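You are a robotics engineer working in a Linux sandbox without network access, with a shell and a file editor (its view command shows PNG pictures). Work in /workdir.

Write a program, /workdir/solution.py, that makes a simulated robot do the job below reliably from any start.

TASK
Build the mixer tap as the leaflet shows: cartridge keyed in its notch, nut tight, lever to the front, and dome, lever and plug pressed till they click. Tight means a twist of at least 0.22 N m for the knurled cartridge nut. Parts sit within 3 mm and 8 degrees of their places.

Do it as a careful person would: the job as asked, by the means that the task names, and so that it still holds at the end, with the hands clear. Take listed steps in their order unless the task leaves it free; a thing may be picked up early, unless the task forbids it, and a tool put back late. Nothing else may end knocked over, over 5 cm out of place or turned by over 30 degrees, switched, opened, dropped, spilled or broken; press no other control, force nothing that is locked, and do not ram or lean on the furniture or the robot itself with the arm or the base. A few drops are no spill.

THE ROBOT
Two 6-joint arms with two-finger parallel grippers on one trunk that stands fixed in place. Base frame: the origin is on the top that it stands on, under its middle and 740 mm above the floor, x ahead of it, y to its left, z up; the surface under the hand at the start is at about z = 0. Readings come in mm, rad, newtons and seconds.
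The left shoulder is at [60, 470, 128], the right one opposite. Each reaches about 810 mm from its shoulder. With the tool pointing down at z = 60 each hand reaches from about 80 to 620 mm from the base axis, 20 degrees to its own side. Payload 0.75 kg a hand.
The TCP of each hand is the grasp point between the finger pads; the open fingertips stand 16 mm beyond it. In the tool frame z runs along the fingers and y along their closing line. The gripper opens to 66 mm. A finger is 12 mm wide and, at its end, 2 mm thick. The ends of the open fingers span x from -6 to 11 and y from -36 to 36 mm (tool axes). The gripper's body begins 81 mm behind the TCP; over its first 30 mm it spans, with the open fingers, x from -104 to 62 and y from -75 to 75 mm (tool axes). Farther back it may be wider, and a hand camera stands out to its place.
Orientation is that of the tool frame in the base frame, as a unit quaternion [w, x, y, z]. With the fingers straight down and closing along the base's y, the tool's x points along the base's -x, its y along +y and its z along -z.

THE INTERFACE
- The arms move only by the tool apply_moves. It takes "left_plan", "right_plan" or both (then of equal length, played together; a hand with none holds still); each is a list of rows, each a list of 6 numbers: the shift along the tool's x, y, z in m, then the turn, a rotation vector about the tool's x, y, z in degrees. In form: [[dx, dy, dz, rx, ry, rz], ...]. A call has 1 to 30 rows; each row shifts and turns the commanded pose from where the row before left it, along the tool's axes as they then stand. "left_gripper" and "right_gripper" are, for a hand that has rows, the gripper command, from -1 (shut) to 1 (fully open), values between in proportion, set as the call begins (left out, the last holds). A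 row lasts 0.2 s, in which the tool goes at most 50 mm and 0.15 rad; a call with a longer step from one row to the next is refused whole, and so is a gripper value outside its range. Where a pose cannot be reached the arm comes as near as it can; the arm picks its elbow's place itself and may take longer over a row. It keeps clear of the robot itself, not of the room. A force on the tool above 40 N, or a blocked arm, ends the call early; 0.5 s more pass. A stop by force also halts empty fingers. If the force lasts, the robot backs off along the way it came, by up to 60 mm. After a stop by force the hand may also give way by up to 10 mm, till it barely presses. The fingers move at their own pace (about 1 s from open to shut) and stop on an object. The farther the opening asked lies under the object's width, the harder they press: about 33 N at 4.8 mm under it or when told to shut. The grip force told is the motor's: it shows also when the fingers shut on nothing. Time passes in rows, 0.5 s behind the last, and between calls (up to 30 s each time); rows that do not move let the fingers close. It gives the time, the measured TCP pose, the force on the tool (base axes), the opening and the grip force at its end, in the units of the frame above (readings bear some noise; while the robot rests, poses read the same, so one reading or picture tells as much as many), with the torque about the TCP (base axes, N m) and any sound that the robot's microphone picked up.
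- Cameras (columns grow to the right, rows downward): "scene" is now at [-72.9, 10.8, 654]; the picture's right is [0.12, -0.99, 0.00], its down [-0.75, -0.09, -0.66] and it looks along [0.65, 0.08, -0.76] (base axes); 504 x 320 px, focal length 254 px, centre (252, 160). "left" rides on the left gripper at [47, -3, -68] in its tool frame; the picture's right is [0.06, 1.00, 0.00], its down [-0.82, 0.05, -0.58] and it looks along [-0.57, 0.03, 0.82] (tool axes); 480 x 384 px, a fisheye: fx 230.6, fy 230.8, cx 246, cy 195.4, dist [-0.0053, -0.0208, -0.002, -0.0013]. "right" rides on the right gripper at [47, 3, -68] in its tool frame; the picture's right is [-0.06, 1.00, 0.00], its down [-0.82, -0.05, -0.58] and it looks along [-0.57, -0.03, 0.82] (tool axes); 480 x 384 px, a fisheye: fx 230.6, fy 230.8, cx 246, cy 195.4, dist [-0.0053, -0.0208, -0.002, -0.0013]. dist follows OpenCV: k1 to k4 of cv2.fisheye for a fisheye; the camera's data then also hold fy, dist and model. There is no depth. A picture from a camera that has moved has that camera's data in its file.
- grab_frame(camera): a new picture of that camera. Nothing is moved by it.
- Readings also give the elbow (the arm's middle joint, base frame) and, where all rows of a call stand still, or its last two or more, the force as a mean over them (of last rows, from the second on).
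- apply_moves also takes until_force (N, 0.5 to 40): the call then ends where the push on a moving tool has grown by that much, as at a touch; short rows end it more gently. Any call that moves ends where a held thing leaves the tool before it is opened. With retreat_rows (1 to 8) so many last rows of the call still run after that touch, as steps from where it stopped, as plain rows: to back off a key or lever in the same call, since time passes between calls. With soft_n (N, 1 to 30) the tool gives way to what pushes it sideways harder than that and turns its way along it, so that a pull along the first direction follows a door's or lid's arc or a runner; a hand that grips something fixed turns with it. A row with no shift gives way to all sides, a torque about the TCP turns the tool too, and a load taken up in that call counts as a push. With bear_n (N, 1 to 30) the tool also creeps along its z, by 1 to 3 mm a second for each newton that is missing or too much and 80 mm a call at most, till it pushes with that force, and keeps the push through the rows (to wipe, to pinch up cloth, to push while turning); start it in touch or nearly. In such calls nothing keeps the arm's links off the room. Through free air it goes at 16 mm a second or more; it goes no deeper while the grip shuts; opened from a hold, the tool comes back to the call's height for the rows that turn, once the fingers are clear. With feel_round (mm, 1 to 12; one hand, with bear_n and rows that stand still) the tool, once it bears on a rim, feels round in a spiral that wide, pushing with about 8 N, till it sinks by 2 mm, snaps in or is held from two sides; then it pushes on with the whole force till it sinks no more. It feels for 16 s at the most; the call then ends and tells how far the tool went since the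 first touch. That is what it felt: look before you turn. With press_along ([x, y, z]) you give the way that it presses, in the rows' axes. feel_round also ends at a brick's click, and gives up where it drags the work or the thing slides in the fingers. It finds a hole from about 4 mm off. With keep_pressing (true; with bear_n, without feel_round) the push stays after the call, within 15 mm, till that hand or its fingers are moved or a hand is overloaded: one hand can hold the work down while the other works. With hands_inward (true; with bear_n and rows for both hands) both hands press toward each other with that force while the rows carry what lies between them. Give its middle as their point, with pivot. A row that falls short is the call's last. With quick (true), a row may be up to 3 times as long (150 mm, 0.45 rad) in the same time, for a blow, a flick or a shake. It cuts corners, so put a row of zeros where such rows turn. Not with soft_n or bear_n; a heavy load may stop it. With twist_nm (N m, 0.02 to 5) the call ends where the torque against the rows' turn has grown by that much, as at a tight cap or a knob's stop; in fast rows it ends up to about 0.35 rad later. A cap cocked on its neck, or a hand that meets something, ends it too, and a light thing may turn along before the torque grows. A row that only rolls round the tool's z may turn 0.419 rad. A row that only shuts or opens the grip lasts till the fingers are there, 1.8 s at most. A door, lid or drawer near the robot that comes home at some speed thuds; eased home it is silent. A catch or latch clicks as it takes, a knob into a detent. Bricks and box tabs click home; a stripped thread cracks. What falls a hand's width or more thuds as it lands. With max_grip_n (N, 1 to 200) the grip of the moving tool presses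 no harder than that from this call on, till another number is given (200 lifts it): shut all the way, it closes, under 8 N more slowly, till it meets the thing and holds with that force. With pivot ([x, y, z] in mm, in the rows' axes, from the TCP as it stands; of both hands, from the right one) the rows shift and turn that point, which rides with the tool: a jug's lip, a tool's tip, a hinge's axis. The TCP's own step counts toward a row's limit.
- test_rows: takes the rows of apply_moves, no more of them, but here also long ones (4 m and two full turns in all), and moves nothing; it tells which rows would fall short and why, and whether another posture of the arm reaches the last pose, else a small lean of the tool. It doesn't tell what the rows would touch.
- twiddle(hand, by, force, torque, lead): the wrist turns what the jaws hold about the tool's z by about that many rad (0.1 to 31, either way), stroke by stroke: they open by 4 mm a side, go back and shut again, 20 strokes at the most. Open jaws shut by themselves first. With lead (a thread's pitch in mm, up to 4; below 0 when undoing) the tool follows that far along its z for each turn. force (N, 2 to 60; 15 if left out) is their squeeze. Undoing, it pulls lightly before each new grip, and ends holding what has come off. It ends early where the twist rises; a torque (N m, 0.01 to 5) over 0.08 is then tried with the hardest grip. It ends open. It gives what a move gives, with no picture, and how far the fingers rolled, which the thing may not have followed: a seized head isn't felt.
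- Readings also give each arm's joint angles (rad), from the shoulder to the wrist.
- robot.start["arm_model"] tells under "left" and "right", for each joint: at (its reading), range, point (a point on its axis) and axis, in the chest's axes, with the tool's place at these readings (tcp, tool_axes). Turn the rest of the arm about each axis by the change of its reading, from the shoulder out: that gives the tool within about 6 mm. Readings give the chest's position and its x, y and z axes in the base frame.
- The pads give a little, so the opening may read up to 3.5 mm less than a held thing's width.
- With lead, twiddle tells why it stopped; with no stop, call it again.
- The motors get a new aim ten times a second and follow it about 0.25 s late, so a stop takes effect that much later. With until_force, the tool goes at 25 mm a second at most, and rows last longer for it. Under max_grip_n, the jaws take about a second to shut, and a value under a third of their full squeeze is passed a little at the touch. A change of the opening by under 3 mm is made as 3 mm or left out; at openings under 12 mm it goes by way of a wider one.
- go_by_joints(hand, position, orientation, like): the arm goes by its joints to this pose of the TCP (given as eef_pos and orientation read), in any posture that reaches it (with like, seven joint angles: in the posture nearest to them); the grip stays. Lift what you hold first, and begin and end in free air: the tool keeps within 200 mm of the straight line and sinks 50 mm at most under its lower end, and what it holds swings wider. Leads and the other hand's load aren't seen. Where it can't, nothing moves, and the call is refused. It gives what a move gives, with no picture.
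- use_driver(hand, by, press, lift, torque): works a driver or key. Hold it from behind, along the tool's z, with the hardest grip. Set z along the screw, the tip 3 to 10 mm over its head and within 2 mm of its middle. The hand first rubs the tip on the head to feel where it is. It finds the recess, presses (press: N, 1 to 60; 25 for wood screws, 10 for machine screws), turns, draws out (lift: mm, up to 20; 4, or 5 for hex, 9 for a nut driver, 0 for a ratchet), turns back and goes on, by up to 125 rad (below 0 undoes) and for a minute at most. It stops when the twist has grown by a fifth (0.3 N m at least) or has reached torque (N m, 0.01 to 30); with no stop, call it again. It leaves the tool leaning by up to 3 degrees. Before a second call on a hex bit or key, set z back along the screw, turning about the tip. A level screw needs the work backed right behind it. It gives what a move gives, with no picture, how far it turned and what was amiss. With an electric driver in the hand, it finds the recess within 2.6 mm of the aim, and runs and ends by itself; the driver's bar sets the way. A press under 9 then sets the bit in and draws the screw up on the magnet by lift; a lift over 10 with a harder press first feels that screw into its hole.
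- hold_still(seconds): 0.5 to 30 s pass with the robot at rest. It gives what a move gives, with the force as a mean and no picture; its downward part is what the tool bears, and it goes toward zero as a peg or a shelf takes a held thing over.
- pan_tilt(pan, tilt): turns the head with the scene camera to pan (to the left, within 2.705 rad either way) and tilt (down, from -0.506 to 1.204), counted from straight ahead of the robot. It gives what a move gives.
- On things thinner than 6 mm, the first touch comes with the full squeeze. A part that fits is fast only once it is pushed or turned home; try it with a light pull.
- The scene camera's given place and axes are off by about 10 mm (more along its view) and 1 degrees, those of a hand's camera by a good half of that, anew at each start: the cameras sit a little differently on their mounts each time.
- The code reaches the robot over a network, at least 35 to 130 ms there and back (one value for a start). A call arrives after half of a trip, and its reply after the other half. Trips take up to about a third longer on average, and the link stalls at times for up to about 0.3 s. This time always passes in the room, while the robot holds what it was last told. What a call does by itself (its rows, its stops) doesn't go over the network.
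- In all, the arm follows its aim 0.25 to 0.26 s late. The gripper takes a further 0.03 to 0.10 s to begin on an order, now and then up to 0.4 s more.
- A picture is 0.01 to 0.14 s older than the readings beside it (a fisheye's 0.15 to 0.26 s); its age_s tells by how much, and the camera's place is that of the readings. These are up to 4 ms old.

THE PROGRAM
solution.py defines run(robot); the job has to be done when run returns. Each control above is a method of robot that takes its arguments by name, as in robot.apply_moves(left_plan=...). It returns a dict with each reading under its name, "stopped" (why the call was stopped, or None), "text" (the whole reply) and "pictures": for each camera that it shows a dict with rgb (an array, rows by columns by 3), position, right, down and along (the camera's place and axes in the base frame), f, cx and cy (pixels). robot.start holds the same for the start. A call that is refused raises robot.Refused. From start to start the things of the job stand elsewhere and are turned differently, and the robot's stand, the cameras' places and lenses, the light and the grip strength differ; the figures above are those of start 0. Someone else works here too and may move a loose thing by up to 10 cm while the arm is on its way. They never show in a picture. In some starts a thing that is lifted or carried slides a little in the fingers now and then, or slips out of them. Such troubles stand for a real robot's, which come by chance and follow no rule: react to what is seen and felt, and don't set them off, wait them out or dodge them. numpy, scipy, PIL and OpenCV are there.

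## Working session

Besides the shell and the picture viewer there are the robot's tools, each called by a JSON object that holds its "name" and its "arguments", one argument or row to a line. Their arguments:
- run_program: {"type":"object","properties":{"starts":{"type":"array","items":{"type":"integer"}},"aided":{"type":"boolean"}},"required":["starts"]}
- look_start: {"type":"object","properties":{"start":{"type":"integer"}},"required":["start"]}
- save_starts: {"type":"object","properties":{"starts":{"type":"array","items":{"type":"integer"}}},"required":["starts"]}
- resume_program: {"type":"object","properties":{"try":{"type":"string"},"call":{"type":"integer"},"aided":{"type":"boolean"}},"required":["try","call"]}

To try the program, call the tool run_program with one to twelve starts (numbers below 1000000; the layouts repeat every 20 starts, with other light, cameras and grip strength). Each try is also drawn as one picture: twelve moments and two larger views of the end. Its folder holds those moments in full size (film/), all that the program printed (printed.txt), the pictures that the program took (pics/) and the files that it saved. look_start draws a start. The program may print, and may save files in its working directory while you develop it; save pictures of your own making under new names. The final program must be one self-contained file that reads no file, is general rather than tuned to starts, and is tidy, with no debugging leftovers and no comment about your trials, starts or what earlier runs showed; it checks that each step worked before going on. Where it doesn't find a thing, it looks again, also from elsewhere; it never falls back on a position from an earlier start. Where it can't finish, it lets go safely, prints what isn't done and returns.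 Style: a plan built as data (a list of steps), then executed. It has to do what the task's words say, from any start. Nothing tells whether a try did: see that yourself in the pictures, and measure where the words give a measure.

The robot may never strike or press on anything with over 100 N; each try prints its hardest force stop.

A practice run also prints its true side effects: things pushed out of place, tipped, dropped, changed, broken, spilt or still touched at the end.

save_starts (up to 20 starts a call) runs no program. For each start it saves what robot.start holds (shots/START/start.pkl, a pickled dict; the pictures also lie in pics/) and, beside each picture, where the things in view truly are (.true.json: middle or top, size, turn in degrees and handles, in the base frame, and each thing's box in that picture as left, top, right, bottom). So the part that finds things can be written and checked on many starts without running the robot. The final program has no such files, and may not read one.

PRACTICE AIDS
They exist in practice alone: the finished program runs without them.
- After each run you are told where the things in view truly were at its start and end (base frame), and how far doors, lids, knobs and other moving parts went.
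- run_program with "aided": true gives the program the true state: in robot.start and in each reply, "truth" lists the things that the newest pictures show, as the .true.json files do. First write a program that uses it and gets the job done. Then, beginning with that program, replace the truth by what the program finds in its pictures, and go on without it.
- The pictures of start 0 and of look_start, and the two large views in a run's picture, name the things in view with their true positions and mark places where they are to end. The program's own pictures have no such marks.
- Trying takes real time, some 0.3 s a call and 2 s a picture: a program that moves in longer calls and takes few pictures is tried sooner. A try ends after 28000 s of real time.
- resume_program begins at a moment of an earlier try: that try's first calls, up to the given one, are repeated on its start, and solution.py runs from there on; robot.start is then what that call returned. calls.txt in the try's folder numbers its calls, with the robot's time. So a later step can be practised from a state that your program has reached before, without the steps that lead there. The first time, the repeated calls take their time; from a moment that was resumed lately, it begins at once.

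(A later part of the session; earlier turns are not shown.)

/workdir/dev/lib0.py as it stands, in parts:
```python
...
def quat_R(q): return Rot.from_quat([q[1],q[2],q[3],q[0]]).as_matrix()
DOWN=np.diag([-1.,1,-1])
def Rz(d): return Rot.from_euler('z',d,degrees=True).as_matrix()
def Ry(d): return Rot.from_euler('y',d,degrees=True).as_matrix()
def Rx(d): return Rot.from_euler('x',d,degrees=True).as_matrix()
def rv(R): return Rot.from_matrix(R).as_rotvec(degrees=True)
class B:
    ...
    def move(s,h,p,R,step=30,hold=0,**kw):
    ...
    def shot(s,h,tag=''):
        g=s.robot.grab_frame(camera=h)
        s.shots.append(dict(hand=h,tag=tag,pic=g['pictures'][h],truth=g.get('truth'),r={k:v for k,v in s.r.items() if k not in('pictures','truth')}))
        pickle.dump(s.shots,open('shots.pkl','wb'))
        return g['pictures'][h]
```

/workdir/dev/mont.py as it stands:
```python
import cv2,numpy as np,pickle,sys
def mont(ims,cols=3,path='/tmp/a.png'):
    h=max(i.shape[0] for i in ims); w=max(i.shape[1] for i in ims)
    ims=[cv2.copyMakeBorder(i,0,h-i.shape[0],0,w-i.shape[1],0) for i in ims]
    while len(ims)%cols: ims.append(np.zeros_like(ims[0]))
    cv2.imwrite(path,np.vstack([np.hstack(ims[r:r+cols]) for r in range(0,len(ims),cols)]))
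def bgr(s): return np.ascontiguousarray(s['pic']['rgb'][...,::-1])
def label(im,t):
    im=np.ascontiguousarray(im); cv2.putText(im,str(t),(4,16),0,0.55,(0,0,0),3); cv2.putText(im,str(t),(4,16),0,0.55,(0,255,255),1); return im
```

View /tmp/a.png

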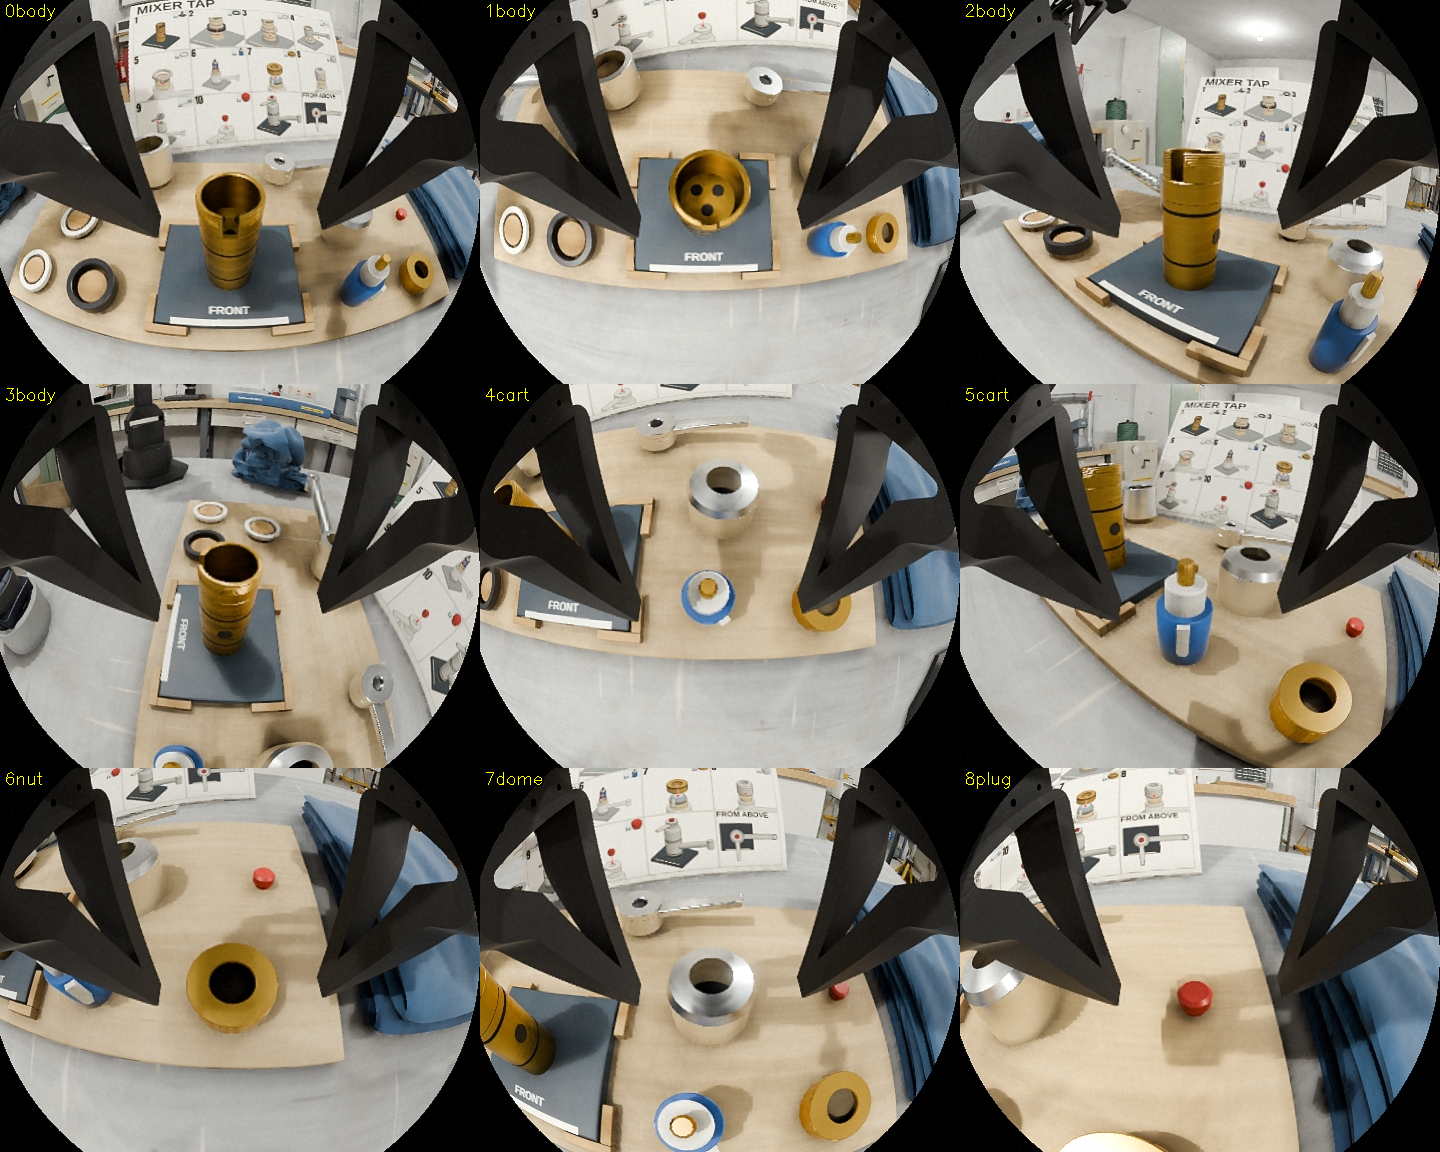

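View /tmp/b.png

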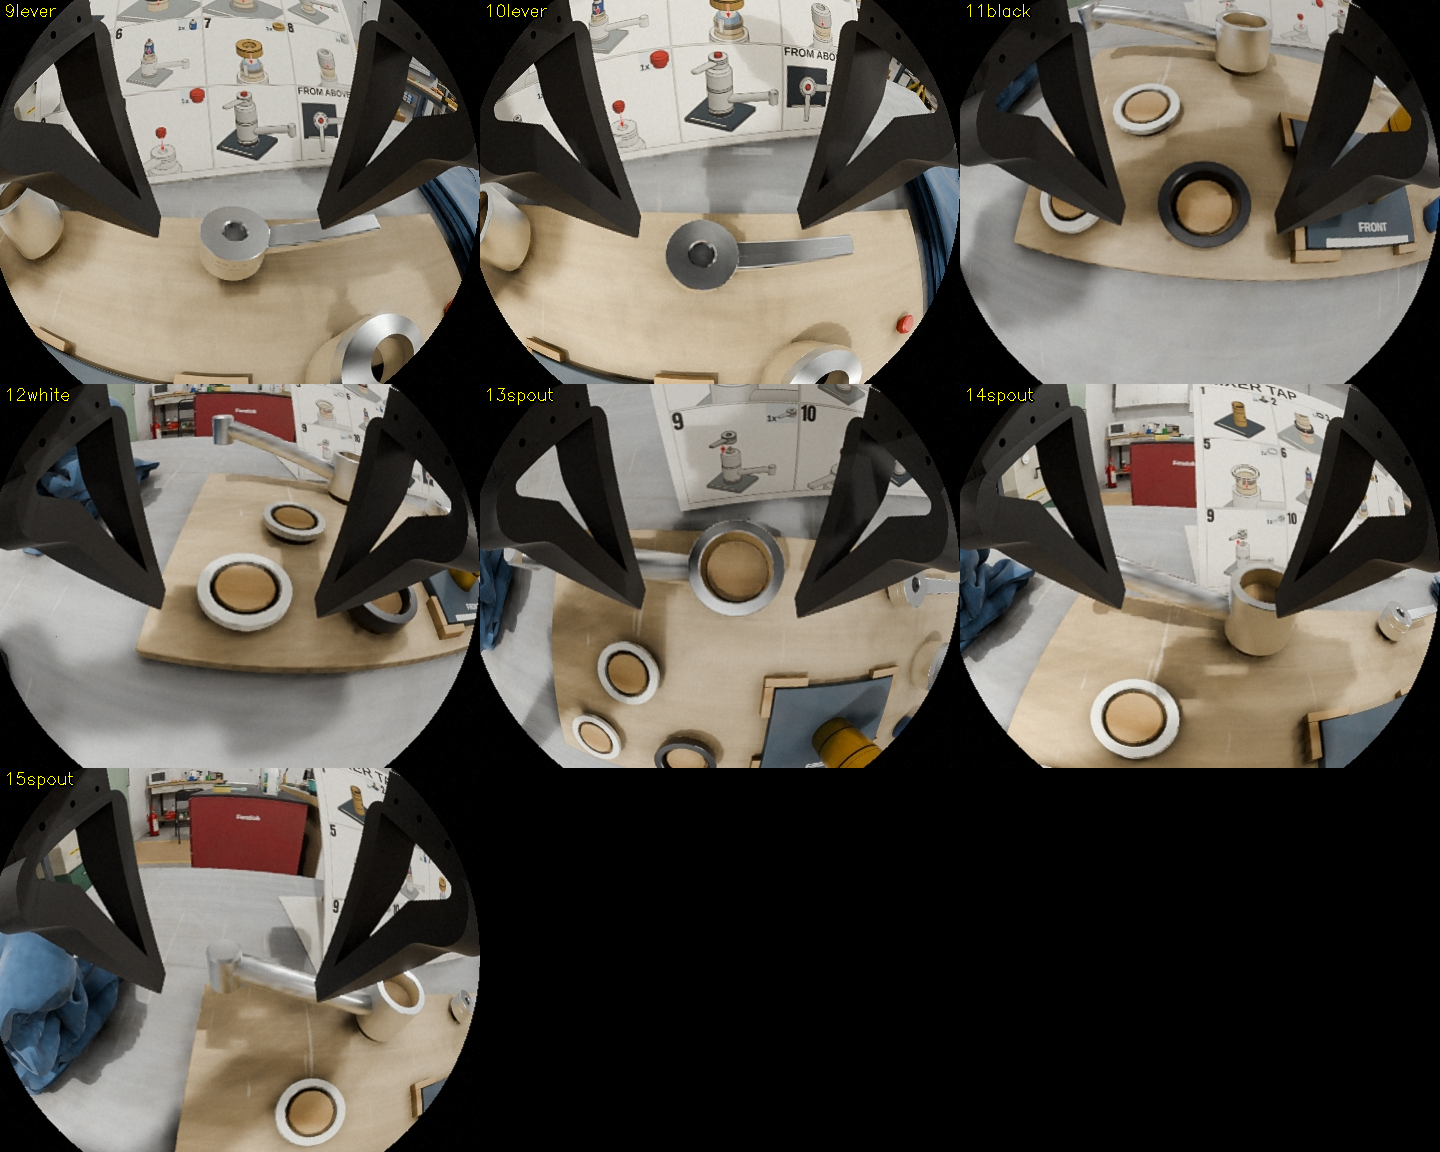

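```bash
cd /workdir/dev; cat > kin.py <<'EOF'
import numpy as np
from scipy.spatial.transform import Rotation as Rot
J=[0,1,3,4,5,6]
class Kin:
    def __init__(s,model,chest=(0,0,128.)):
        s.at=np.array(model['at'])[J]; s.pt=np.array(model['point'])[J]+chest
        ax=np.array(model['axis'])[J]; s.ax=ax/np.linalg.norm(ax,axis=1)[:,None]
        s.tcp=np.array(model['tcp'])+chest
        s.R=Rot.from_matrix(np.array(model['tool_axes']).T).as_matrix()
        s.range=np.array(model['range'])[J]
    def chain(s,q):
        R=np.eye(3);t=np.zeros(3);P=[];A=[]
        for i in range(6):
            P.append(R@s.pt[i]+t);A.append(R@s.ax[i])
            r=Rot.from_rotvec(s.ax[i]*(q[i]-s.at[i])).as_matrix()
            t=t+R@(s.pt[i]-r@s.pt[i]);R=R@r
        return R@s.tcp+t,R@s.R,np.array(P),np.array(A)
    def fk(s,q): return s.chain(q)[:2]
    def jac(s,q):
        p,R,P,A=s.chain(q)
        return np.vstack([np.cross(A,p-P).T,A.T])
    def ik(s,p,R,q):
        q=np.array(q,float)
        for _ in range(50):
            p0,R0=s.fk(q); e=np.r_[p-p0,Rot.from_matrix(R@R0.T).as_rotvec()]
            d=np.linalg.solve(s.jac(q),e); m=np.abs(d).max()
            q+=d*min(1,0.3/max(m,1e-12))
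            if m<1e-7:break
        return q
EOF
python3 -c "
import pickle
from kin import *
from lib0 import *
st=pickle.load(open('../shots/0/start.pkl','rb'))
K={h:Kin(st['arm_model'][h]) for h in('left','right')}
S=pickle.load(open('../runs/004_start0/shots.pkl','rb'))
np.set_printoptions(precision=2,suppress=True,linewidth=200)
for s in S:
    h=s['hand'];r=s['r'];q=np.array(r[h+'_joint angles'])[J]
    p,R=K[h].fk(q); Rm=quat_R(r[h+'_orientation']);pm=np.array(r[h+'_eef_pos'])
    c=s['pic']; Rc=np.array([c['right'],c['down'],c['along']]).T
    print(h,q,p-pm,rv(R@Rm.T),Rm.T@(c['position']-pm),rv(Rm.T@Rc),c['age_s'])
for h in K:
  p,R,P,A=K[h].chain(np.zeros(6)); print(p,R,P,A,sep='\n')
print(S[0]['truth'][:3])
"

```

```text
right [ 1.3   0.5   1.07 -0.17  1.51  1.31] [-0.39  0.24 -0.05] [ 0.06 -0.02  0.06] [ 48.17   2.4  -68.74] [-26.88 -28.51  90.13] 0.196
right [1.05 0.89 0.42 0.37 2.03 1.19] [-0.08 -0.08  0.03] [ 0.03  0.03 -0.06] [ 48.32   2.47 -68.26] [-26.85 -28.52  90.2 ] 0.199
right [ 1.48  0.19  1.87 -0.77  0.83  1.42] [ 0.03 -0.01  0.03] [ 0.03 -0.   -0.05] [ 47.62   3.17 -69.41] [-26.89 -28.52  90.26] 0.187
right [ 1.1   0.29  1.4   0.02  1.26 -0.48] [0.36 0.04 0.17] [ 0.   -0.11 -0.01] [ 47.32   4.17 -68.83] [-26.84 -28.5   90.18] 0.205
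right [0.95 0.3  1.58 0.31 1.48 0.89] [0.4  0.05 0.27] [-0.03 -0.06  0.12] [ 48.1    2.48 -68.41] [-26.81 -28.58  90.09] 0.193
right [ 1.29 -0.07  2.17 -0.4   0.77  0.93] [-0.28 -0.03 -0.05] [0.07 0.07 0.09] [ 47.82   2.83 -69.3 ] [-26.9  -28.41  90.15] 0.202
right [0.93 0.02 2.09 0.11 1.09 0.88] [ 0.26 -0.31  0.15] [ 0.02 -0.08  0.02] [ 48.43   2.51 -68.57] [-26.96 -28.52  90.19] 0.187
right [ 0.99  0.23  1.68 -0.05  1.19  1.01] [-0.16 -0.23 -0.35] [-0.03  0.1  -0.02] [ 48.13   2.41 -68.89] [-26.83 -28.45  90.17] 0.193
right [ 0.83  0.04  2.14 -0.23  0.81  0.98] [-0.16 -0.   -0.42] [-0.11  0.02 -0.02] [ 48.08   2.47 -68.96] [-26.84 -28.57  90.11] 0.21
right [ 0.97  0.55  1.23 -0.2   1.23  1.02] [-0.29  0.26 -0.3 ] [ 0.05  0.12 -0.05] [ 48.21   2.9  -68.87] [-26.82 -28.4   90.23] 0.196
right [0.81 0.87 0.62 0.08 1.74 0.83] [ 0.04  0.03 -0.36] [-0.03 -0.05 -0.02] [ 48.23   2.56 -68.21] [-26.91 -28.59  90.13] 0.201
left [1.02 0.17 1.86 0.15 1.19 0.96] [-0.55  0.19 -0.22] [ 0.07  0.06 -0.08] [ 47.71  -2.29 -67.4 ] [-28.08 -26.44  83.56] 0.198
left [ 1.11 -0.17  2.34 -0.2   0.88  1.23] [-0.09  0.28  0.05] [ 0.04 -0.05 -0.03] [ 48.05  -2.14 -68.02] [-28.1  -26.46  83.57] 0.215
left [0.68 0.81 0.73 0.29 1.95 0.74] [ 0.01 -0.29 -0.11] [-0.    0.02 -0.05] [ 47.55  -2.49 -67.54] [-28.02 -26.42  83.57] 0.21
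left [ 0.94  0.13  1.81 -0.34  0.99  1.11] [0.08 0.43 0.09] [ 0.02 -0.02  0.  ] [ 47.94  -2.15 -67.72] [-28.11 -26.47  83.56] 0.223
left [ 0.65 -0.02  1.9  -0.11  1.1   0.69] [ 0.07 -0.09  0.47] [-0.06 -0.03  0.05] [ 47.92  -2.36 -67.7 ] [-28.1  -26.41  83.55] 0.226
[119.57 470.07 927.79]
[[ 1.  0. -0.]
 [-0.  1.  0.]
 [ 0. -0.  1.]]
[[ 60.   470.    80.  ]
 [ 60.   470.   128.  ]
 [119.55 470.05 428.07]
 [119.58 470.   628.01]
 [119.61 470.02 728.07]
 [119.59 470.   832.78]]
[[ 0.  0. -1.]
 [ 0.  1.  0.]
 [ 0.  1.  0.]
 [ 0.  0. -1.]
 [ 0.  1.  0.]
 [-0.  0. -1.]]
[ 119.47 -469.91  927.86]
[[ 1. -0. -0.]
 [ 0.  1.  0.]
 [ 0. -0.  1.]]
[[  60.   -470.     80.  ]
 [  60.   -470.    128.  ]
 [ 119.57 -470.05  428.01]
 [ 119.57 -470.    628.03]
 [ 119.52 -470.04  728.05]
 [ 119.54 -469.96  832.85]]
[[ 0.  0.  1.]
 [ 0.  1.  0.]
 [ 0.  1.  0.]
 [-0. -0.  1.]
 [ 0.  1. -0.]
 [-0.  0.  1.]]
[{'name': 'black base ring', 'centre': [245.0, 145.0, 26.0], 'size': [55.0, 55.0, 12.0], 'yaw': -90.0, 'tilt': 0, 'foot_top_z': [20.0, 32.0]}, {'name': 'white slide ring', 'centre': [245.0, 240.0, 23.0], 'size': [55.0, 55.0, 6.0], 'yaw': -90.0, 'tilt': 0, 'foot_top_z': [20.0, 26.0]}, {'name': 'white slide ring', 'centre': [330.0, 200.0, 23.0], 'size': [55.0, 55.0, 6.0], 'yaw': -90.0, 'tilt': 0, 'foot_top_z': [20.0, 26.0]}]
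```

```bash
cd /workdir; cat > solution.py <<'EOF'
import sys; sys.path.insert(0,'/workdir/dev')
from lib0 import *
from kin import *
def run(robot):
    b=B(robot)
    K={h:Kin(robot.start['arm_model'][h]) for h in('left','right')}
    y0=[t for t in robot.start['truth'] if t['name']=='tap body'][0]['centre'][1]
    log=[]
    def rec(h,tag):
        r=b.r;q=np.array(r[h+'_joint angles'])[J]
        qc=K[h].ik(*b.cmd[h],q)
        log.append(dict(h=h,tag=tag,q=q,qc=qc,F=r[h+'_ft_force'],T=r[h+'_torque'],p=r[h+'_eef_pos'],R=quat_R(r[h+'_orientation']),cp=b.cmd[h][0],cR=b.cmd[h][1],t=r['time_s']))
        pickle.dump(log,open('log.pkl','wb'))
    rng=np.random.default_rng(0)
    b.move('left',[300,y0+260,280],DOWN)
    for h in ('right','left'):
        p=np.array([275,y0,200.]);R=DOWN
        b.move(h,p,R,hold=2);rec(h,'go')
        for k in range(2):
            b.r=robot.hold_still(seconds=1.5);rec(h,'wait')
        for ax in range(3):
            for sg,n in((1,7),(-1,12),(1,5)):
                for i in range(n):
                    p=p+np.eye(3)[ax]*sg*3
                    b.move(h,p,R,hold=2);rec(h,'step%d'%ax)
        for i in range(25):
            p=np.array([275,y0+(40 if h=='left' else -40),190.])+rng.uniform(-1,1,3)*[40,50,30]
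            R=Rz(rng.uniform(-70,70))@Ry(rng.uniform(-20,0))@Rx(rng.uniform(-5,5))@DOWN
            b.move(h,p,R,hold=2);rec(h,'rand')
            if i<12: b.shot(h)
        b.move(h,[300,y0-260,280] if h=='right' else [300,y0+260,280],DOWN)
EOF
```

```text
(no output)
```

{"name": "run_program", "arguments": {
  "starts": [0],
  "aided": true
}}

```text
start 0: the program ran to its end; ended at 315 s after 227 calls; force stops 0; side effects: none; picture: runs/005_start0/film.png
truly, at the start (base frame, mm): black base ring middle [245.0, 145.0, 26.0], turned -90.0 degrees; white slide ring middle [245.0, 240.0, 23.0], turned -90.0 degrees; white slide ring middle [330.0, 200.0, 23.0], turned -90.0 degrees; swivel spout middle [420.0, 187.0, 60.0], turned 90.0 degrees; blue tap cartridge middle [244.0, -116.0, 47.0], turned -55.0 degrees; knurled cartridge nut middle [245.0, -210.0, 22.0], turned -90.0 degrees; chrome dome middle [330.0, -125.0, 35.0], turned -90.0 degrees; tap lever middle [420.0, -93.0, 37.0], turned 0.0 degrees; red lever plug middle [341.0, -234.0, 19.0], turned -95.0 degrees; tap body middle [275.0, 10.0, 68.0], turned -90.0 degrees; tap parts board middle [330.0, 10.0, 28.0], turned -90.0 degrees; mixer tap leaflet middle [619.0, -17.0, 133.0], turned -78.0 degrees; folded blue t-shirt middle [391.0, -447.0, 29.0], turned -89.0 degrees; blue work t-shirt middle [378.0, 479.0, 54.0], its own corners (two of the hem, then the upper outer ends) [[467.0, 449.0, 2.0], [418.0, 468.0, 1.0], [481.0, 540.0, 16.0], [451.0, 522.0, 5.0]], the middle of its top edge [349.0, 484.0, 98.0], 10% lying open; folded blue t-shirt middle [397.0, -443.0, 9.0], turned -91.0 degrees
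truly, at the end (base frame, mm): black base ring middle [245.0, 145.0, 26.0], turned -90.0 degrees; white slide ring middle [245.0, 240.0, 23.0], turned -90.0 degrees; white slide ring middle [330.0, 200.0, 23.0], turned -90.0 degrees; swivel spout middle [420.0, 187.0, 60.0], turned 90.0 degrees; blue tap cartridge middle [244.0, -116.0, 47.0], turned -55.0 degrees; knurled cartridge nut middle [245.0, -210.0, 22.0], turned -90.0 degrees; chrome dome middle [330.0, -125.0, 35.0], turned -90.0 degrees; tap lever middle [420.0, -93.0, 37.0], turned 0.0 degrees; red lever plug middle [341.0, -234.0, 19.0], turned -95.0 degrees; blue work t-shirt middle [378.0, 479.0, 54.0], its own corners (two of the hem, then the upper outer ends) [[467.0, 449.0, 2.0], [418.0, 468.0, 1.0], [481.0, 540.0, 16.0], [451.0, 522.0, 5.0]], the middle of its top edge [349.0, 484.0, 98.0], 10% lying open; folded blue t-shirt middle [391.0, -447.0, 29.0], turned -89.0 degrees; folded blue t-shirt middle [397.0, -443.0, 9.0], turned -91.0 degrees; tap body middle [275.0, 10.0, 68.0], turned -90.0 degrees; tap parts board middle [330.0, 10.0, 28.0], turned -90.0 degrees; mixer tap leaflet middle [619.0, -17.0, 133.0], turned -78.0 degrees
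left to [235.8  36.5 164.7] err [  0.8  -0.4 -10.4] [1.4 0.1 0.2] F [2.8, -8.3, 1.5] None 253.0
left to [310.5  12.7 211.9] err [-1.9  0.9  4.1] [-0.1 -0.5  0.1] F [-3.7, 7.0, -3.2] None 256.6
left to [274.1  97.6 206.5] err [ 1.9 -1.1 -6.6] [0.8 0.5 0. ] F [2.8, -6.4, 1.3] None 258.8
left to [305.5  51.1 180.7] err [-1.8  1.2  4.3] [-0.2 -0.6 -0.2] F [-4.6, 8.3, -3.3] None 262.7
left to [305.4  81.2 200.1] err [ -0.2  -1.7 -10. ] [1.2 0.2 0.3] F [5.3, -7.9, 2.5] None 264.3
left to [303.9  24.7 168.5] err [-0.1  3.2  4. ] [-0.2 -0.1  0.5] F [-1.4, 2.8, -0.2] None 266.7
left to [266.6  91.  193.7] err [ 0.7 -1.1 -7.8] [1.  0.1 0.6] F [2.4, -7.1, 1.4] None 268.4
left to [276.9   8.9 218.9] err [-2.2  0.9  4.3] [-0.5 -0.5  0. ] F [-2.7, 9.5, -4.8] None 270.0
left to [313.3  59.  179.2] err [  0.4  -1.3 -10.2] [ 1.3  0.6 -0.1] F [4.7, -6.8, 1.9] None 272.8
left to [281.2  60.2 217.7] err [ 2.3 -2.3 -8.5] [0.9 0.3 0.1] F [2.5, -4.7, 0.0] None 274.4
left to [249.2  38.8 163.8] err [0.3 1.5 4. ] [-0.2 -0.3  0.1] F [-2.1, 7.5, -2.1] None 278.3
left to [304.9  47.2 214.8] err [-1.7 -0.  -1.3] [ 0.2 -0.4  0.1] F [-3.6, 5.1, -4.0] None 279.9
left to [240.9   7.  212.1] err [-0.7  1.7  2.8] [-0.2 -0.4  0.1] F [-3.3, 9.2, -3.3] None 281.5
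left to [288.9  31.8 202.7] err [-3.3 -1.1  5. ] [-0.5 -0.4  0.1] F [0.2, -1.1, 1.6] None 283.3
left to [242.4  57.9 171.8] err [  1.7  -1.7 -11. ] [ 0.9 -0.1 -0.1] F [3.9, -8.5, 1.1] None 285.9
left to [249.6  96.3 208.1] err [-0.1 -1.9 -6.9] [ 1.1 -0.1 -0. ] F [3.9, -6.6, 1.4] None 288.2
left to [287.4  91.4 163.9] err [-1.7  1.1  3.7] [-0.3 -0.4 -0. ] F [-2.9, 5.6, -1.6] None 290.8
left to [314.5  78.1 189.1] err [-1.7  1.   2. ] [-0.3 -0.7  0.1] F [-3.7, 5.6, -3.3] None 293.5
left to [291.7  78.9 208. ] err [ 1.4 -0.5 -9.3] [1.  0.3 0.5] F [1.2, -2.3, -2.0] None 295.1
left to [264.   41.7 192.5] err [  1.8   0.1 -10.2] [1.2 0.1 0.7] F [3.6, -6.6, 1.0] None 297.1
left to [294.6  85.2 168.3] err [-1.3  1.   3.5] [-0.5 -0.9 -0.2] F [-4.3, 6.0, -2.3] None 300.6
left to [302.5  42.4 218.8] err [-0.7  1.7  3.4] [-0.4 -0.5 -0. ] F [-5.2, 10.4, -4.6] None 302.8
left to [308.1  47.6 211.8] err [  0.5  -2.  -11.5] [1.5 0.4 0.5] F [5.0, -9.2, 2.1] None 304.9
left to [280.7   9.4 183.5] err [ 0.1 -1.  -6.4] [ 0.9 -0.2  0.3] F [-0.2, -1.9, -1.0] None 308.5
left to [268.9  58.6 167.4] err [-0.2  0.3  5.4] [-0.6 -0.8 -0.1] F [-2.4, 4.7, -1.4] None 313.1
left to [300. 270. 280.] err [-0.4 -2.8 -2.8] [-0.1 -0.1  0.5] F [4.5, -3.9, 2.0] None 315.4
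```

```bash
cd /workdir/dev; python3 -c "
import pickle
from kin import *
from lib0 import *
st=pickle.load(open('../shots/0/start.pkl','rb'))
K={h:Kin(st['arm_model'][h]) for h in('left','right')}
L=pickle.load(open('../runs/005_start0/log.pkl','rb'))
np.set_printoptions(precision=1,suppress=True,linewidth=200)
prev=None
for l in L:
    if l['h']!='right':continue
    q=K[l['h']].ik(np.array(l['p']),l['R'],l['q'])
    Jm=K[l['h']].jac(l['q']); Jm[:3]/=1000
    tau=Jm.T@np.r_[l['F'],l['T']]
    f=lambda v,w=5,d=1:' '.join(f'{x:{w}.{d}f}' for x in v)
    if prev is not None and (l['tag']!='step1'): print(l['tag'],'dqc',f((l['qc']-prev['qc'])*1000,4,0),'| e',f((l['qc']-l['q'])*1000,4,0),'| tau',f(tau,5,2),'|',f(np.array(l['p'])-l['cp']))
    prev=l
"

```

```text
wait dqc    0   -0    0    0   -0    0 | e   -3    4  -10    6    6   -1 | tau  0.31 -1.26 -1.40  0.15 -0.79 -0.02 |  -0.4  -0.2  -1.1
wait dqc    0    0   -0   -0   -0    0 | e   -3    4  -11    6    8   -1 | tau  0.38 -1.19 -1.01  0.18 -0.36 -0.06 |  -0.2  -0.1  -1.7
step0 dqc   -5   10  -17    0    8   -5 | e   -8   11  -11    8    7   -6 | tau  0.52  1.67  2.83  0.25  2.31 -0.01 |  -3.0   0.6   2.7
step0 dqc   -5   10  -18    0    8   -5 | e   -8    9   -8    8    5   -7 | tau -0.10  1.59  2.79  0.02  2.35 -0.01 |  -2.5   0.4   2.5
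step0 dqc   -5   11  -19    0    9   -5 | e   -7   11  -10    8    7   -5 | tau -0.08  1.68  2.84 -0.02  2.40 -0.02 |  -2.7   0.2   2.8
step0 dqc   -5   11  -21    0   10   -5 | e   -7   11  -12    8    7   -5 | tau  0.16  1.25  2.57  0.13  2.39  0.00 |  -2.3   0.2   3.1
step0 dqc   -5   12  -22    0   10   -5 | e   -5   11  -10    8    6   -3 | tau -0.09  1.49  2.65 -0.03  2.41  0.03 |  -2.0   0.0   3.2
step0 dqc   -5   13  -24    0   11   -5 | e   -7   15  -16    8    8   -4 | tau -0.14  1.25  2.43 -0.04  2.33  0.03 |  -2.5  -0.3   3.7
step0 dqc   -5   14  -27    0   12   -5 | e   -7   15  -15    8    8   -6 | tau  0.17  1.58  2.53  0.10  2.29 -0.02 |  -2.4   0.0   3.3
step0 dqc    5  -14   27   -0  -12    5 | e   -2   -2   10    8   -4   -1 | tau  0.17 -1.34 -1.30  0.07 -0.77 -0.01 |   0.4   0.0   1.7
step0 dqc    5  -13   24   -0  -11    5 | e   -2  -18   -3    8    1    1 | tau  0.06 -0.49 -1.92  0.01 -2.16 -0.02 |   1.2   0.6 -10.4
step0 dqc    5  -12   22   -0  -10    5 | e   -0  -30   16    8   -8    2 | tau  0.13 -0.18 -0.83  0.05 -0.97 -0.02 |   1.9   1.4 -11.3
step0 dqc    5  -11   21   -0  -10    5 | e   -0  -38   10    8   -5    2 | tau  0.05  0.17 -1.12  0.03 -1.59 -0.06 |   2.1   2.0 -16.3
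step0 dqc    5  -11   19   -0   -9    5 | e   -1  -35    6    8   -2    0 | tau -0.55 -1.39 -3.01 -0.20 -2.80  0.02 |   1.9   1.9 -16.5
step0 dqc    5  -10   18   -0   -8    5 | e   -1  -31   -2    8    2    1 | tau  0.54 -1.49 -3.15  0.22 -2.84 -0.02 |   1.8   1.4 -16.8
step0 dqc    5  -10   17   -0   -8    5 | e   -1  -33    1    8    1    1 | tau -0.04 -1.27 -2.84  0.00 -2.56 -0.02 |   1.9   2.0 -16.5
step0 dqc    5   -9   17   -0   -7    5 | e   -2  -37    9    8   -3    0 | tau  0.04 -1.44 -2.95  0.04 -2.55 -0.05 |   1.6   2.4 -16.5
step0 dqc    5   -9   16   -0   -7    5 | e   -2  -37   11    8   -5    0 | tau  0.14 -0.82 -2.71  0.09 -2.64 -0.04 |   1.5   2.7 -16.3
step0 dqc    5   -8   15    0   -7    5 | e   -1  -38   16    8   -8    3 | tau -0.16 -1.06 -2.93  0.00 -2.74 -0.01 |   2.0   2.5 -16.0
step0 dqc    5   -8   14    0   -6    5 | e   -1  -37   14    8   -6    1 | tau -0.33 -0.62 -2.78 -0.09 -2.81 -0.03 |   1.8   2.5 -15.8
step0 dqc    5   -8   14    0   -6    5 | e   -2  -35    7    8   -3   -1 | tau -0.25 -1.01 -2.83 -0.08 -2.56  0.02 |   1.6   2.2 -16.0
step0 dqc   -5    8  -14   -0    6   -5 | e   -6  -25   -7    8    3   -5 | tau  0.14 -0.41 -1.29  0.11 -1.20  0.01 |  -1.1   2.0 -15.7
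step0 dqc   -5    8  -14   -0    6   -5 | e   -6  -15   -2    8    3   -4 | tau  0.01  1.64  1.82  0.10  0.98  0.04 |  -1.2   2.2  -9.0
step0 dqc   -5    8  -15   -0    7   -5 | e   -6   -7   -4    8    4   -3 | tau -0.02  1.29  1.94  0.04  1.38  0.02 |  -1.4   1.3  -5.3
step0 dqc   -5    9  -16    0    7   -5 | e   -7    2   -3    8    2   -5 | tau -0.06  1.42  2.55 -0.03  2.05  0.01 |  -2.0   0.9   0.0
step0 dqc   -5    9  -17    0    7   -5 | e   -6    5    1    8    1   -5 | tau  0.20  1.65  2.95  0.11  2.44  0.04 |  -1.4   0.5   3.7
step2 dqc    0    6  -22    0   16    0 | e    1   48  -80    8   39    2 | tau -0.48  1.58  2.84 -0.18  2.22  0.02 |   0.1  -6.1   1.7
step2 dqc    0    7  -24    0   16    0 | e    1   48  -82    8   42    2 | tau  0.07  1.84  2.97  0.06  2.24  0.01 |   0.1  -5.8   1.4
step2 dqc    0    8  -25    0   17    0 | e    1   51  -85    8   43    2 | tau -0.14  1.82  2.93 -0.04  2.27 -0.02 |  -0.1  -6.0   1.8
step2 dqc    0    9  -27    0   18    0 | e    1   56  -97    8   47    2 | tau -0.26  1.32  2.58 -0.10  2.20 -0.02 |  -0.2  -6.0   1.4
step2 dqc    0   11  -30    0   20    0 | e    1   59 -103    8   51    2 | tau  0.06  1.57  2.61  0.04  2.13 -0.02 |  -0.2  -5.9   1.3
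step2 dqc    0   12  -34    0   21    0 | e    1   60 -105    8   52    2 | tau  0.08  1.46  2.61  0.03  2.27 -0.05 |  -0.4  -6.1   2.3
step2 dqc    0   15  -39    0   24    0 | e    1   58 -102    8   51    2 | tau -0.12  1.39  2.53 -0.06  2.32 -0.03 |  -0.1  -5.1   1.8
step2 dqc   -0  -15   39   -0  -24   -0 | e    1   39  -95    8   46    2 | tau -0.08 -1.01 -1.64 -0.04 -1.35 -0.00 |   0.4  -4.2  -5.5
step2 dqc   -0  -12   34   -0  -21   -0 | e    1   27  -83    8   41    2 | tau  0.05 -0.79 -1.93  0.02 -1.86  0.01 |   0.5  -3.6  -9.5
step2 dqc   -0  -11   30   -0  -20   -0 | e    1   17  -74    8   37    2 | tau  0.15 -0.28 -1.29  0.06 -1.40  0.01 |   0.8  -2.8 -12.9
step2 dqc   -0   -9   27   -0  -18   -0 | e    1    5  -73    8   36    2 | tau  0.40 -1.08 -2.93  0.10 -2.80 -0.04 |   1.0  -2.6 -17.6
step2 dqc   -0   -8   25   -0  -17   -0 | e    1   -1  -56    8   30    2 | tau -0.06 -0.99 -2.88 -0.04 -2.75  0.02 |   1.5  -1.7 -16.9
step2 dqc   -0   -7   24   -0  -16   -0 | e    1    1  -63    8   30    2 | tau -0.21 -1.08 -3.04 -0.08 -2.81 -0.05 |   1.1  -2.5 -17.6
step2 dqc   -0   -6   22   -0  -16   -0 | e    1    5  -67    8   33    2 | tau  0.38 -0.07 -1.46  0.13 -1.62 -0.01 |   0.9  -3.2 -16.7
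step2 dqc   -0   -6   21   -0  -15   -0 | e    1   -1  -58    8   30    2 | tau  0.41 -1.24 -2.98  0.13 -2.54 -0.01 |   0.7  -2.9 -16.9
step2 dqc   -0   -5   20   -0  -14   -0 | e    1    3  -63    8   30    2 | tau -0.11 -0.83 -2.84 -0.07 -2.63 -0.00 |   0.6  -3.6 -17.1
step2 dqc   -0   -5   19   -0  -14   -0 | e    1   -2  -47    8   22    2 | tau  0.55 -1.06 -2.78  0.23 -2.38  0.01 |   0.6  -2.8 -14.5
step2 dqc   -0   -4   18   -0  -14   -0 | e    1   -2  -52    8   24    2 | tau -0.22 -0.91 -2.88 -0.08 -2.57 -0.00 |   0.6  -3.2 -16.7
step2 dqc   -0   -4   17   -0  -13   -0 | e    1    1  -54    8   24    1 | tau  0.10 -0.21 -1.51  0.01 -1.45  0.02 |   0.2  -3.9 -15.9
step2 dqc    0    4  -17    0   13    0 | e   -1    6  -71    8   35    1 | tau  0.57  1.55  0.62  0.20 -0.37 -0.01 |  -0.1  -4.4 -18.3
step2 dqc    0    4  -18    0   14    0 | e   -1   10  -73    8   36    1 | tau  0.05  1.66  1.23  0.02  0.22 -0.03 |  -0.3  -4.6 -16.1
step2 dqc    0    5  -19    0   14    0 | e   -1   17  -70    8   34    1 | tau  0.77  1.84  1.64  0.31  0.61 -0.01 |  -0.1  -4.1 -11.5
step2 dqc    0    5  -20    0   14    0 | e   -1   22  -69    8   33    1 | tau  0.19  1.04  1.72  0.08  1.22 -0.04 |  -0.4  -4.7  -8.3
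step2 dqc    0    6  -21    0   15    0 | e   -1   30  -79    8   38    1 | tau  0.05  1.64  1.85 -0.01  0.99  0.00 |  -0.6  -4.9  -8.0
rand dqc  -35 -284  609  -97 -337 1151 | e    1   -6  -33    2   22    5 | tau  0.17 -0.20 -2.36  0.01 -1.78 -0.01 |  -1.2  -3.1 -13.3
rand dqc   42  136 -322    4  141 -2213 | e    2   37  -55    6   25   -7 | tau -0.26  0.24  1.12 -0.01  0.94  0.01 |  -1.1  -6.6   1.9
rand dqc -120 -168  232   45   -3 1739 | e   -0   -5  -32    7   19    4 | tau  0.75  0.31 -0.91  0.30 -1.03  0.01 |  -0.1  -2.4 -11.8
rand dqc  149   74   27  -64  -70  279 | e    6   34  -36    4   18    9 | tau  0.18 -0.88 -0.91  0.06 -0.20 -0.03 |   1.5  -6.1   5.2
rand dqc -113  -74  -77  149   10 -2207 | e   -4    9  -50   11   27   -3 | tau  0.06  1.07  1.44 -0.06  0.58  0.01 |  -1.3  -3.8 -10.9
rand dqc   54   -3  183 -158 -192  706 | e    3    7  -33    6   20    2 | tau -0.09 -0.11 -0.48 -0.06 -0.38  0.02 |   0.7  -4.5  -6.6
rand dqc   81  394 -839  -41  588  892 | e   -0   58  -97    6   46   -3 | tau -0.95  1.39  2.40 -0.15  2.13 -0.03 |  -0.5  -5.0   2.9
rand dqc -114 -529 1003  145 -768 -1355 | e   -0   -9  -23    7   14   -5 | tau  0.51 -0.35 -2.30  0.14 -1.45 -0.05 |  -0.4  -2.4 -11.5
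rand dqc  118  453 -836   -4  738 1703 | e   -1   51  -85   14   44    3 | tau -0.05  1.00  2.57 -0.04  2.24 -0.00 |  -0.4  -6.1   1.8
rand dqc  -20 -503  896 -179 -678 -1324 | e   -4   -6  -27   10   16   -8 | tau  0.41  0.10 -2.03  0.03 -1.42  0.02 |  -1.4  -2.4 -11.1
rand dqc   -9   60  -18    4    1  508 | e   -4   27  -38   13   18   -6 | tau -0.07  0.16  1.84  0.17  1.18  0.02 |  -2.6  -5.8   1.1
rand dqc   69  397 -705   46  480 1159 | e    1   44  -71    7   38    3 | tau -0.46  1.25  2.84 -0.01  2.11  0.03 |  -0.3  -6.1   1.9
rand dqc  -47  -83  118   37 -160 -812 | e   -5   -4  -44   16   24   -7 | tau  0.29 -0.94 -2.92 -0.07 -2.26  0.04 |  -0.3  -2.2 -15.9
rand dqc -107 -122  152  -10  -39 -279 | e   -4   -6  -33    4   18   -5 | tau  0.36 -0.49 -2.44  0.05 -1.82  0.01 |  -1.8  -1.5 -13.7
rand dqc   46 -128  230  137 -293 -1017 | e    0   -6  -32    9   19   -2 | tau  0.31  0.65 -1.26  0.08 -1.22  0.01 |   0.7  -3.0 -13.6
rand dqc  -74  439 -624   64  474  114 | e   -1   44  -77   12   45   10 | tau  0.03  1.45  2.87 -0.13  2.29 -0.00 |   0.0  -4.8   1.5
rand dqc  182 -240  253 -201 -134  264 | e    3   -3  -43    9   23    2 | tau  0.74 -0.65 -2.84  0.13 -2.32 -0.04 |   2.8  -3.0 -14.7
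rand dqc  -92   40   60  -10 -120  603 | e   -7   37  -40    9   16   -4 | tau  0.30 -0.57  0.12  0.15  0.49 -0.02 |  -4.4  -4.5   6.7
rand dqc   48  104 -260  124  444 1301 | e   -3   35  -57   12   33    0 | tau  0.32 -1.03 -0.84  0.12 -0.15 -0.01 |  -0.2  -4.0   1.1
rand dqc -125   14  -94    4   44 -218 | e   -5   44  -68   12   36   -3 | tau -0.27  1.25  2.53 -0.10  2.00  0.02 |  -2.3  -4.2   2.7
rand dqc  154 -307  526 -244 -394 -1061 | e   -1   -5  -39    8   21   -8 | tau  0.76  0.12 -2.04  0.11 -1.71 -0.01 |   0.1  -2.2 -13.4
rand dqc -144   73   39  105  -33  533 | e   -1   35  -35   10   23    3 | tau  0.17 -1.28 -0.97 -0.09 -0.03 -0.01 |  -0.8  -4.2   6.3
rand dqc    6   85 -176   89   58 -305 | e   -1   31  -49   10   25   -0 | tau -0.39 -0.13  0.66 -0.15  0.73  0.01 |  -0.8  -5.9   1.8
rand dqc  -29    0  -53  -26  101 -476 | e   -3   34  -51    5   28   -5 | tau -0.21  0.63  2.35  0.09  1.75  0.03 |  -3.1  -4.2   1.1
rand dqc  102  -70  230   58 -381 -452 | e    3   -7  -36   12   23   -2 | tau -0.04 -0.43 -2.29 -0.06 -1.62  0.02 |   1.6  -4.3 -14.8
```

```bash
cd /workdir/dev; cat > cam.py <<'EOF'
import numpy as np, cv2
from scipy.spatial.transform import Rotation as Rot
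class Cam:
    def __init__(s,pic):
        s.rgb=pic['rgb']; s.f=np.array([pic['f'],pic.get('fy',pic['f'])]); s.c=np.array([pic['cx'],pic['cy']])-0.5
        s.k=np.array(pic['dist']) if 'dist' in pic else None
        s.p=np.array(pic['position'],float)
        s.R=Rot.from_matrix(np.array([pic['right'],pic['down'],pic['along']]).T).as_matrix()
    def pix(s,X):
        if s.k is None: return X[...,:2]/X[...,2:]*s.f+s.c
        r=np.hypot(X[...,0],X[...,1])+1e-9; t=np.arctan2(r,X[...,2]); t2=t*t
        td=t*(1+t2*(s.k[0]+t2*(s.k[1]+t2*(s.k[2]+t2*s.k[3]))))
        td=np.where(t>1.5,10,td)
        return X[...,:2]*(td/r)[...,None]*s.f+s.c
    def proj(s,P,p=None,R=None):
        return s.pix((np.asarray(P,float)-(s.p if p is None else p))@(s.R if R is None else R))
    def ray(s,uv):
        m=(np.asarray(uv,float)-s.c)/s.f
        if s.k is None:
            d=np.concatenate([m,np.ones(m.shape[:-1]+(1,))],-1); return d/np.linalg.norm(d,axis=-1,keepdims=True)
        td=np.hypot(m[...,0],m[...,1])+1e-12; t=td.copy()
        for _ in range(12):
            t2=t*t; t=td/(1+t2*(s.k[0]+t2*(s.k[1]+t2*(s.k[2]+t2*s.k[3]))))
        return np.concatenate([m*(np.sin(t)/td)[...,None],np.cos(t)[...,None]],-1)
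    def hit(s,uv,z):
        d=s.ray(uv)@s.R.T; return s.p+d*((z-s.p[2])/d[...,2])[...,None]
def circle(c,r,n=60):
    a=np.linspace(0,2*np.pi,n); return np.array(c)+r*np.stack([np.cos(a),np.sin(a),0*a],1)
def poly(pts,n=20,close=True):
    pts=np.array(pts,float)
    if close: pts=np.vstack([pts,pts[:1]])
    return np.vstack([np.linspace(a,b,n) for a,b in zip(pts[:-1],pts[1:])])
def rect(x0,x1,y0,y1,z): return poly([[x0,y0,z],[x1,y0,z],[x1,y1,z],[x0,y1,z]])
def draw(cam,curves,scale=3,box=None,col=(0,255,0),flip=True,im=None):
    if im is None: im=cv2.resize(np.ascontiguousarray(cam.rgb[...,::-1]),None,fx=scale,fy=scale,interpolation=cv2.INTER_CUBIC)
    for c in curves:
        uv=(cam.proj(c)+0.5)*scale-0.5
        for a,b in zip(uv[:-1],uv[1:]):
            if np.abs(a).max()<5000 and np.abs(b).max()<5000 and np.linalg.norm(a-b)<150: cv2.line(im,tuple((a*16).astype(int)),tuple((b*16).astype(int)),col,1,cv2.LINE_AA,4)
    if box: im=im[box[1]*scale:box[3]*scale,box[0]*scale:box[2]*scale]
    return np.ascontiguousarray(im[::-1,::-1]) if flip else im
EOF
python3 -c "
from cam import *
from mont import *
S=pickle.load(open('../runs/004_start0/shots.pkl','rb'))
C=[rect(200,460,-280,300,12),rect(220,330,-55,75,22),circle([275,10,124],20),circle([245,145,32],27.5),circle([245,240,26],27.5),circle([330,200,26],27.5),circle([245,-210,31],24)]
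ims=[draw(Cam(S[i]['pic']),C,scale=2) for i in (0,1,11,13)]
mont(ims,2)
"
```

```text
(no output)
```

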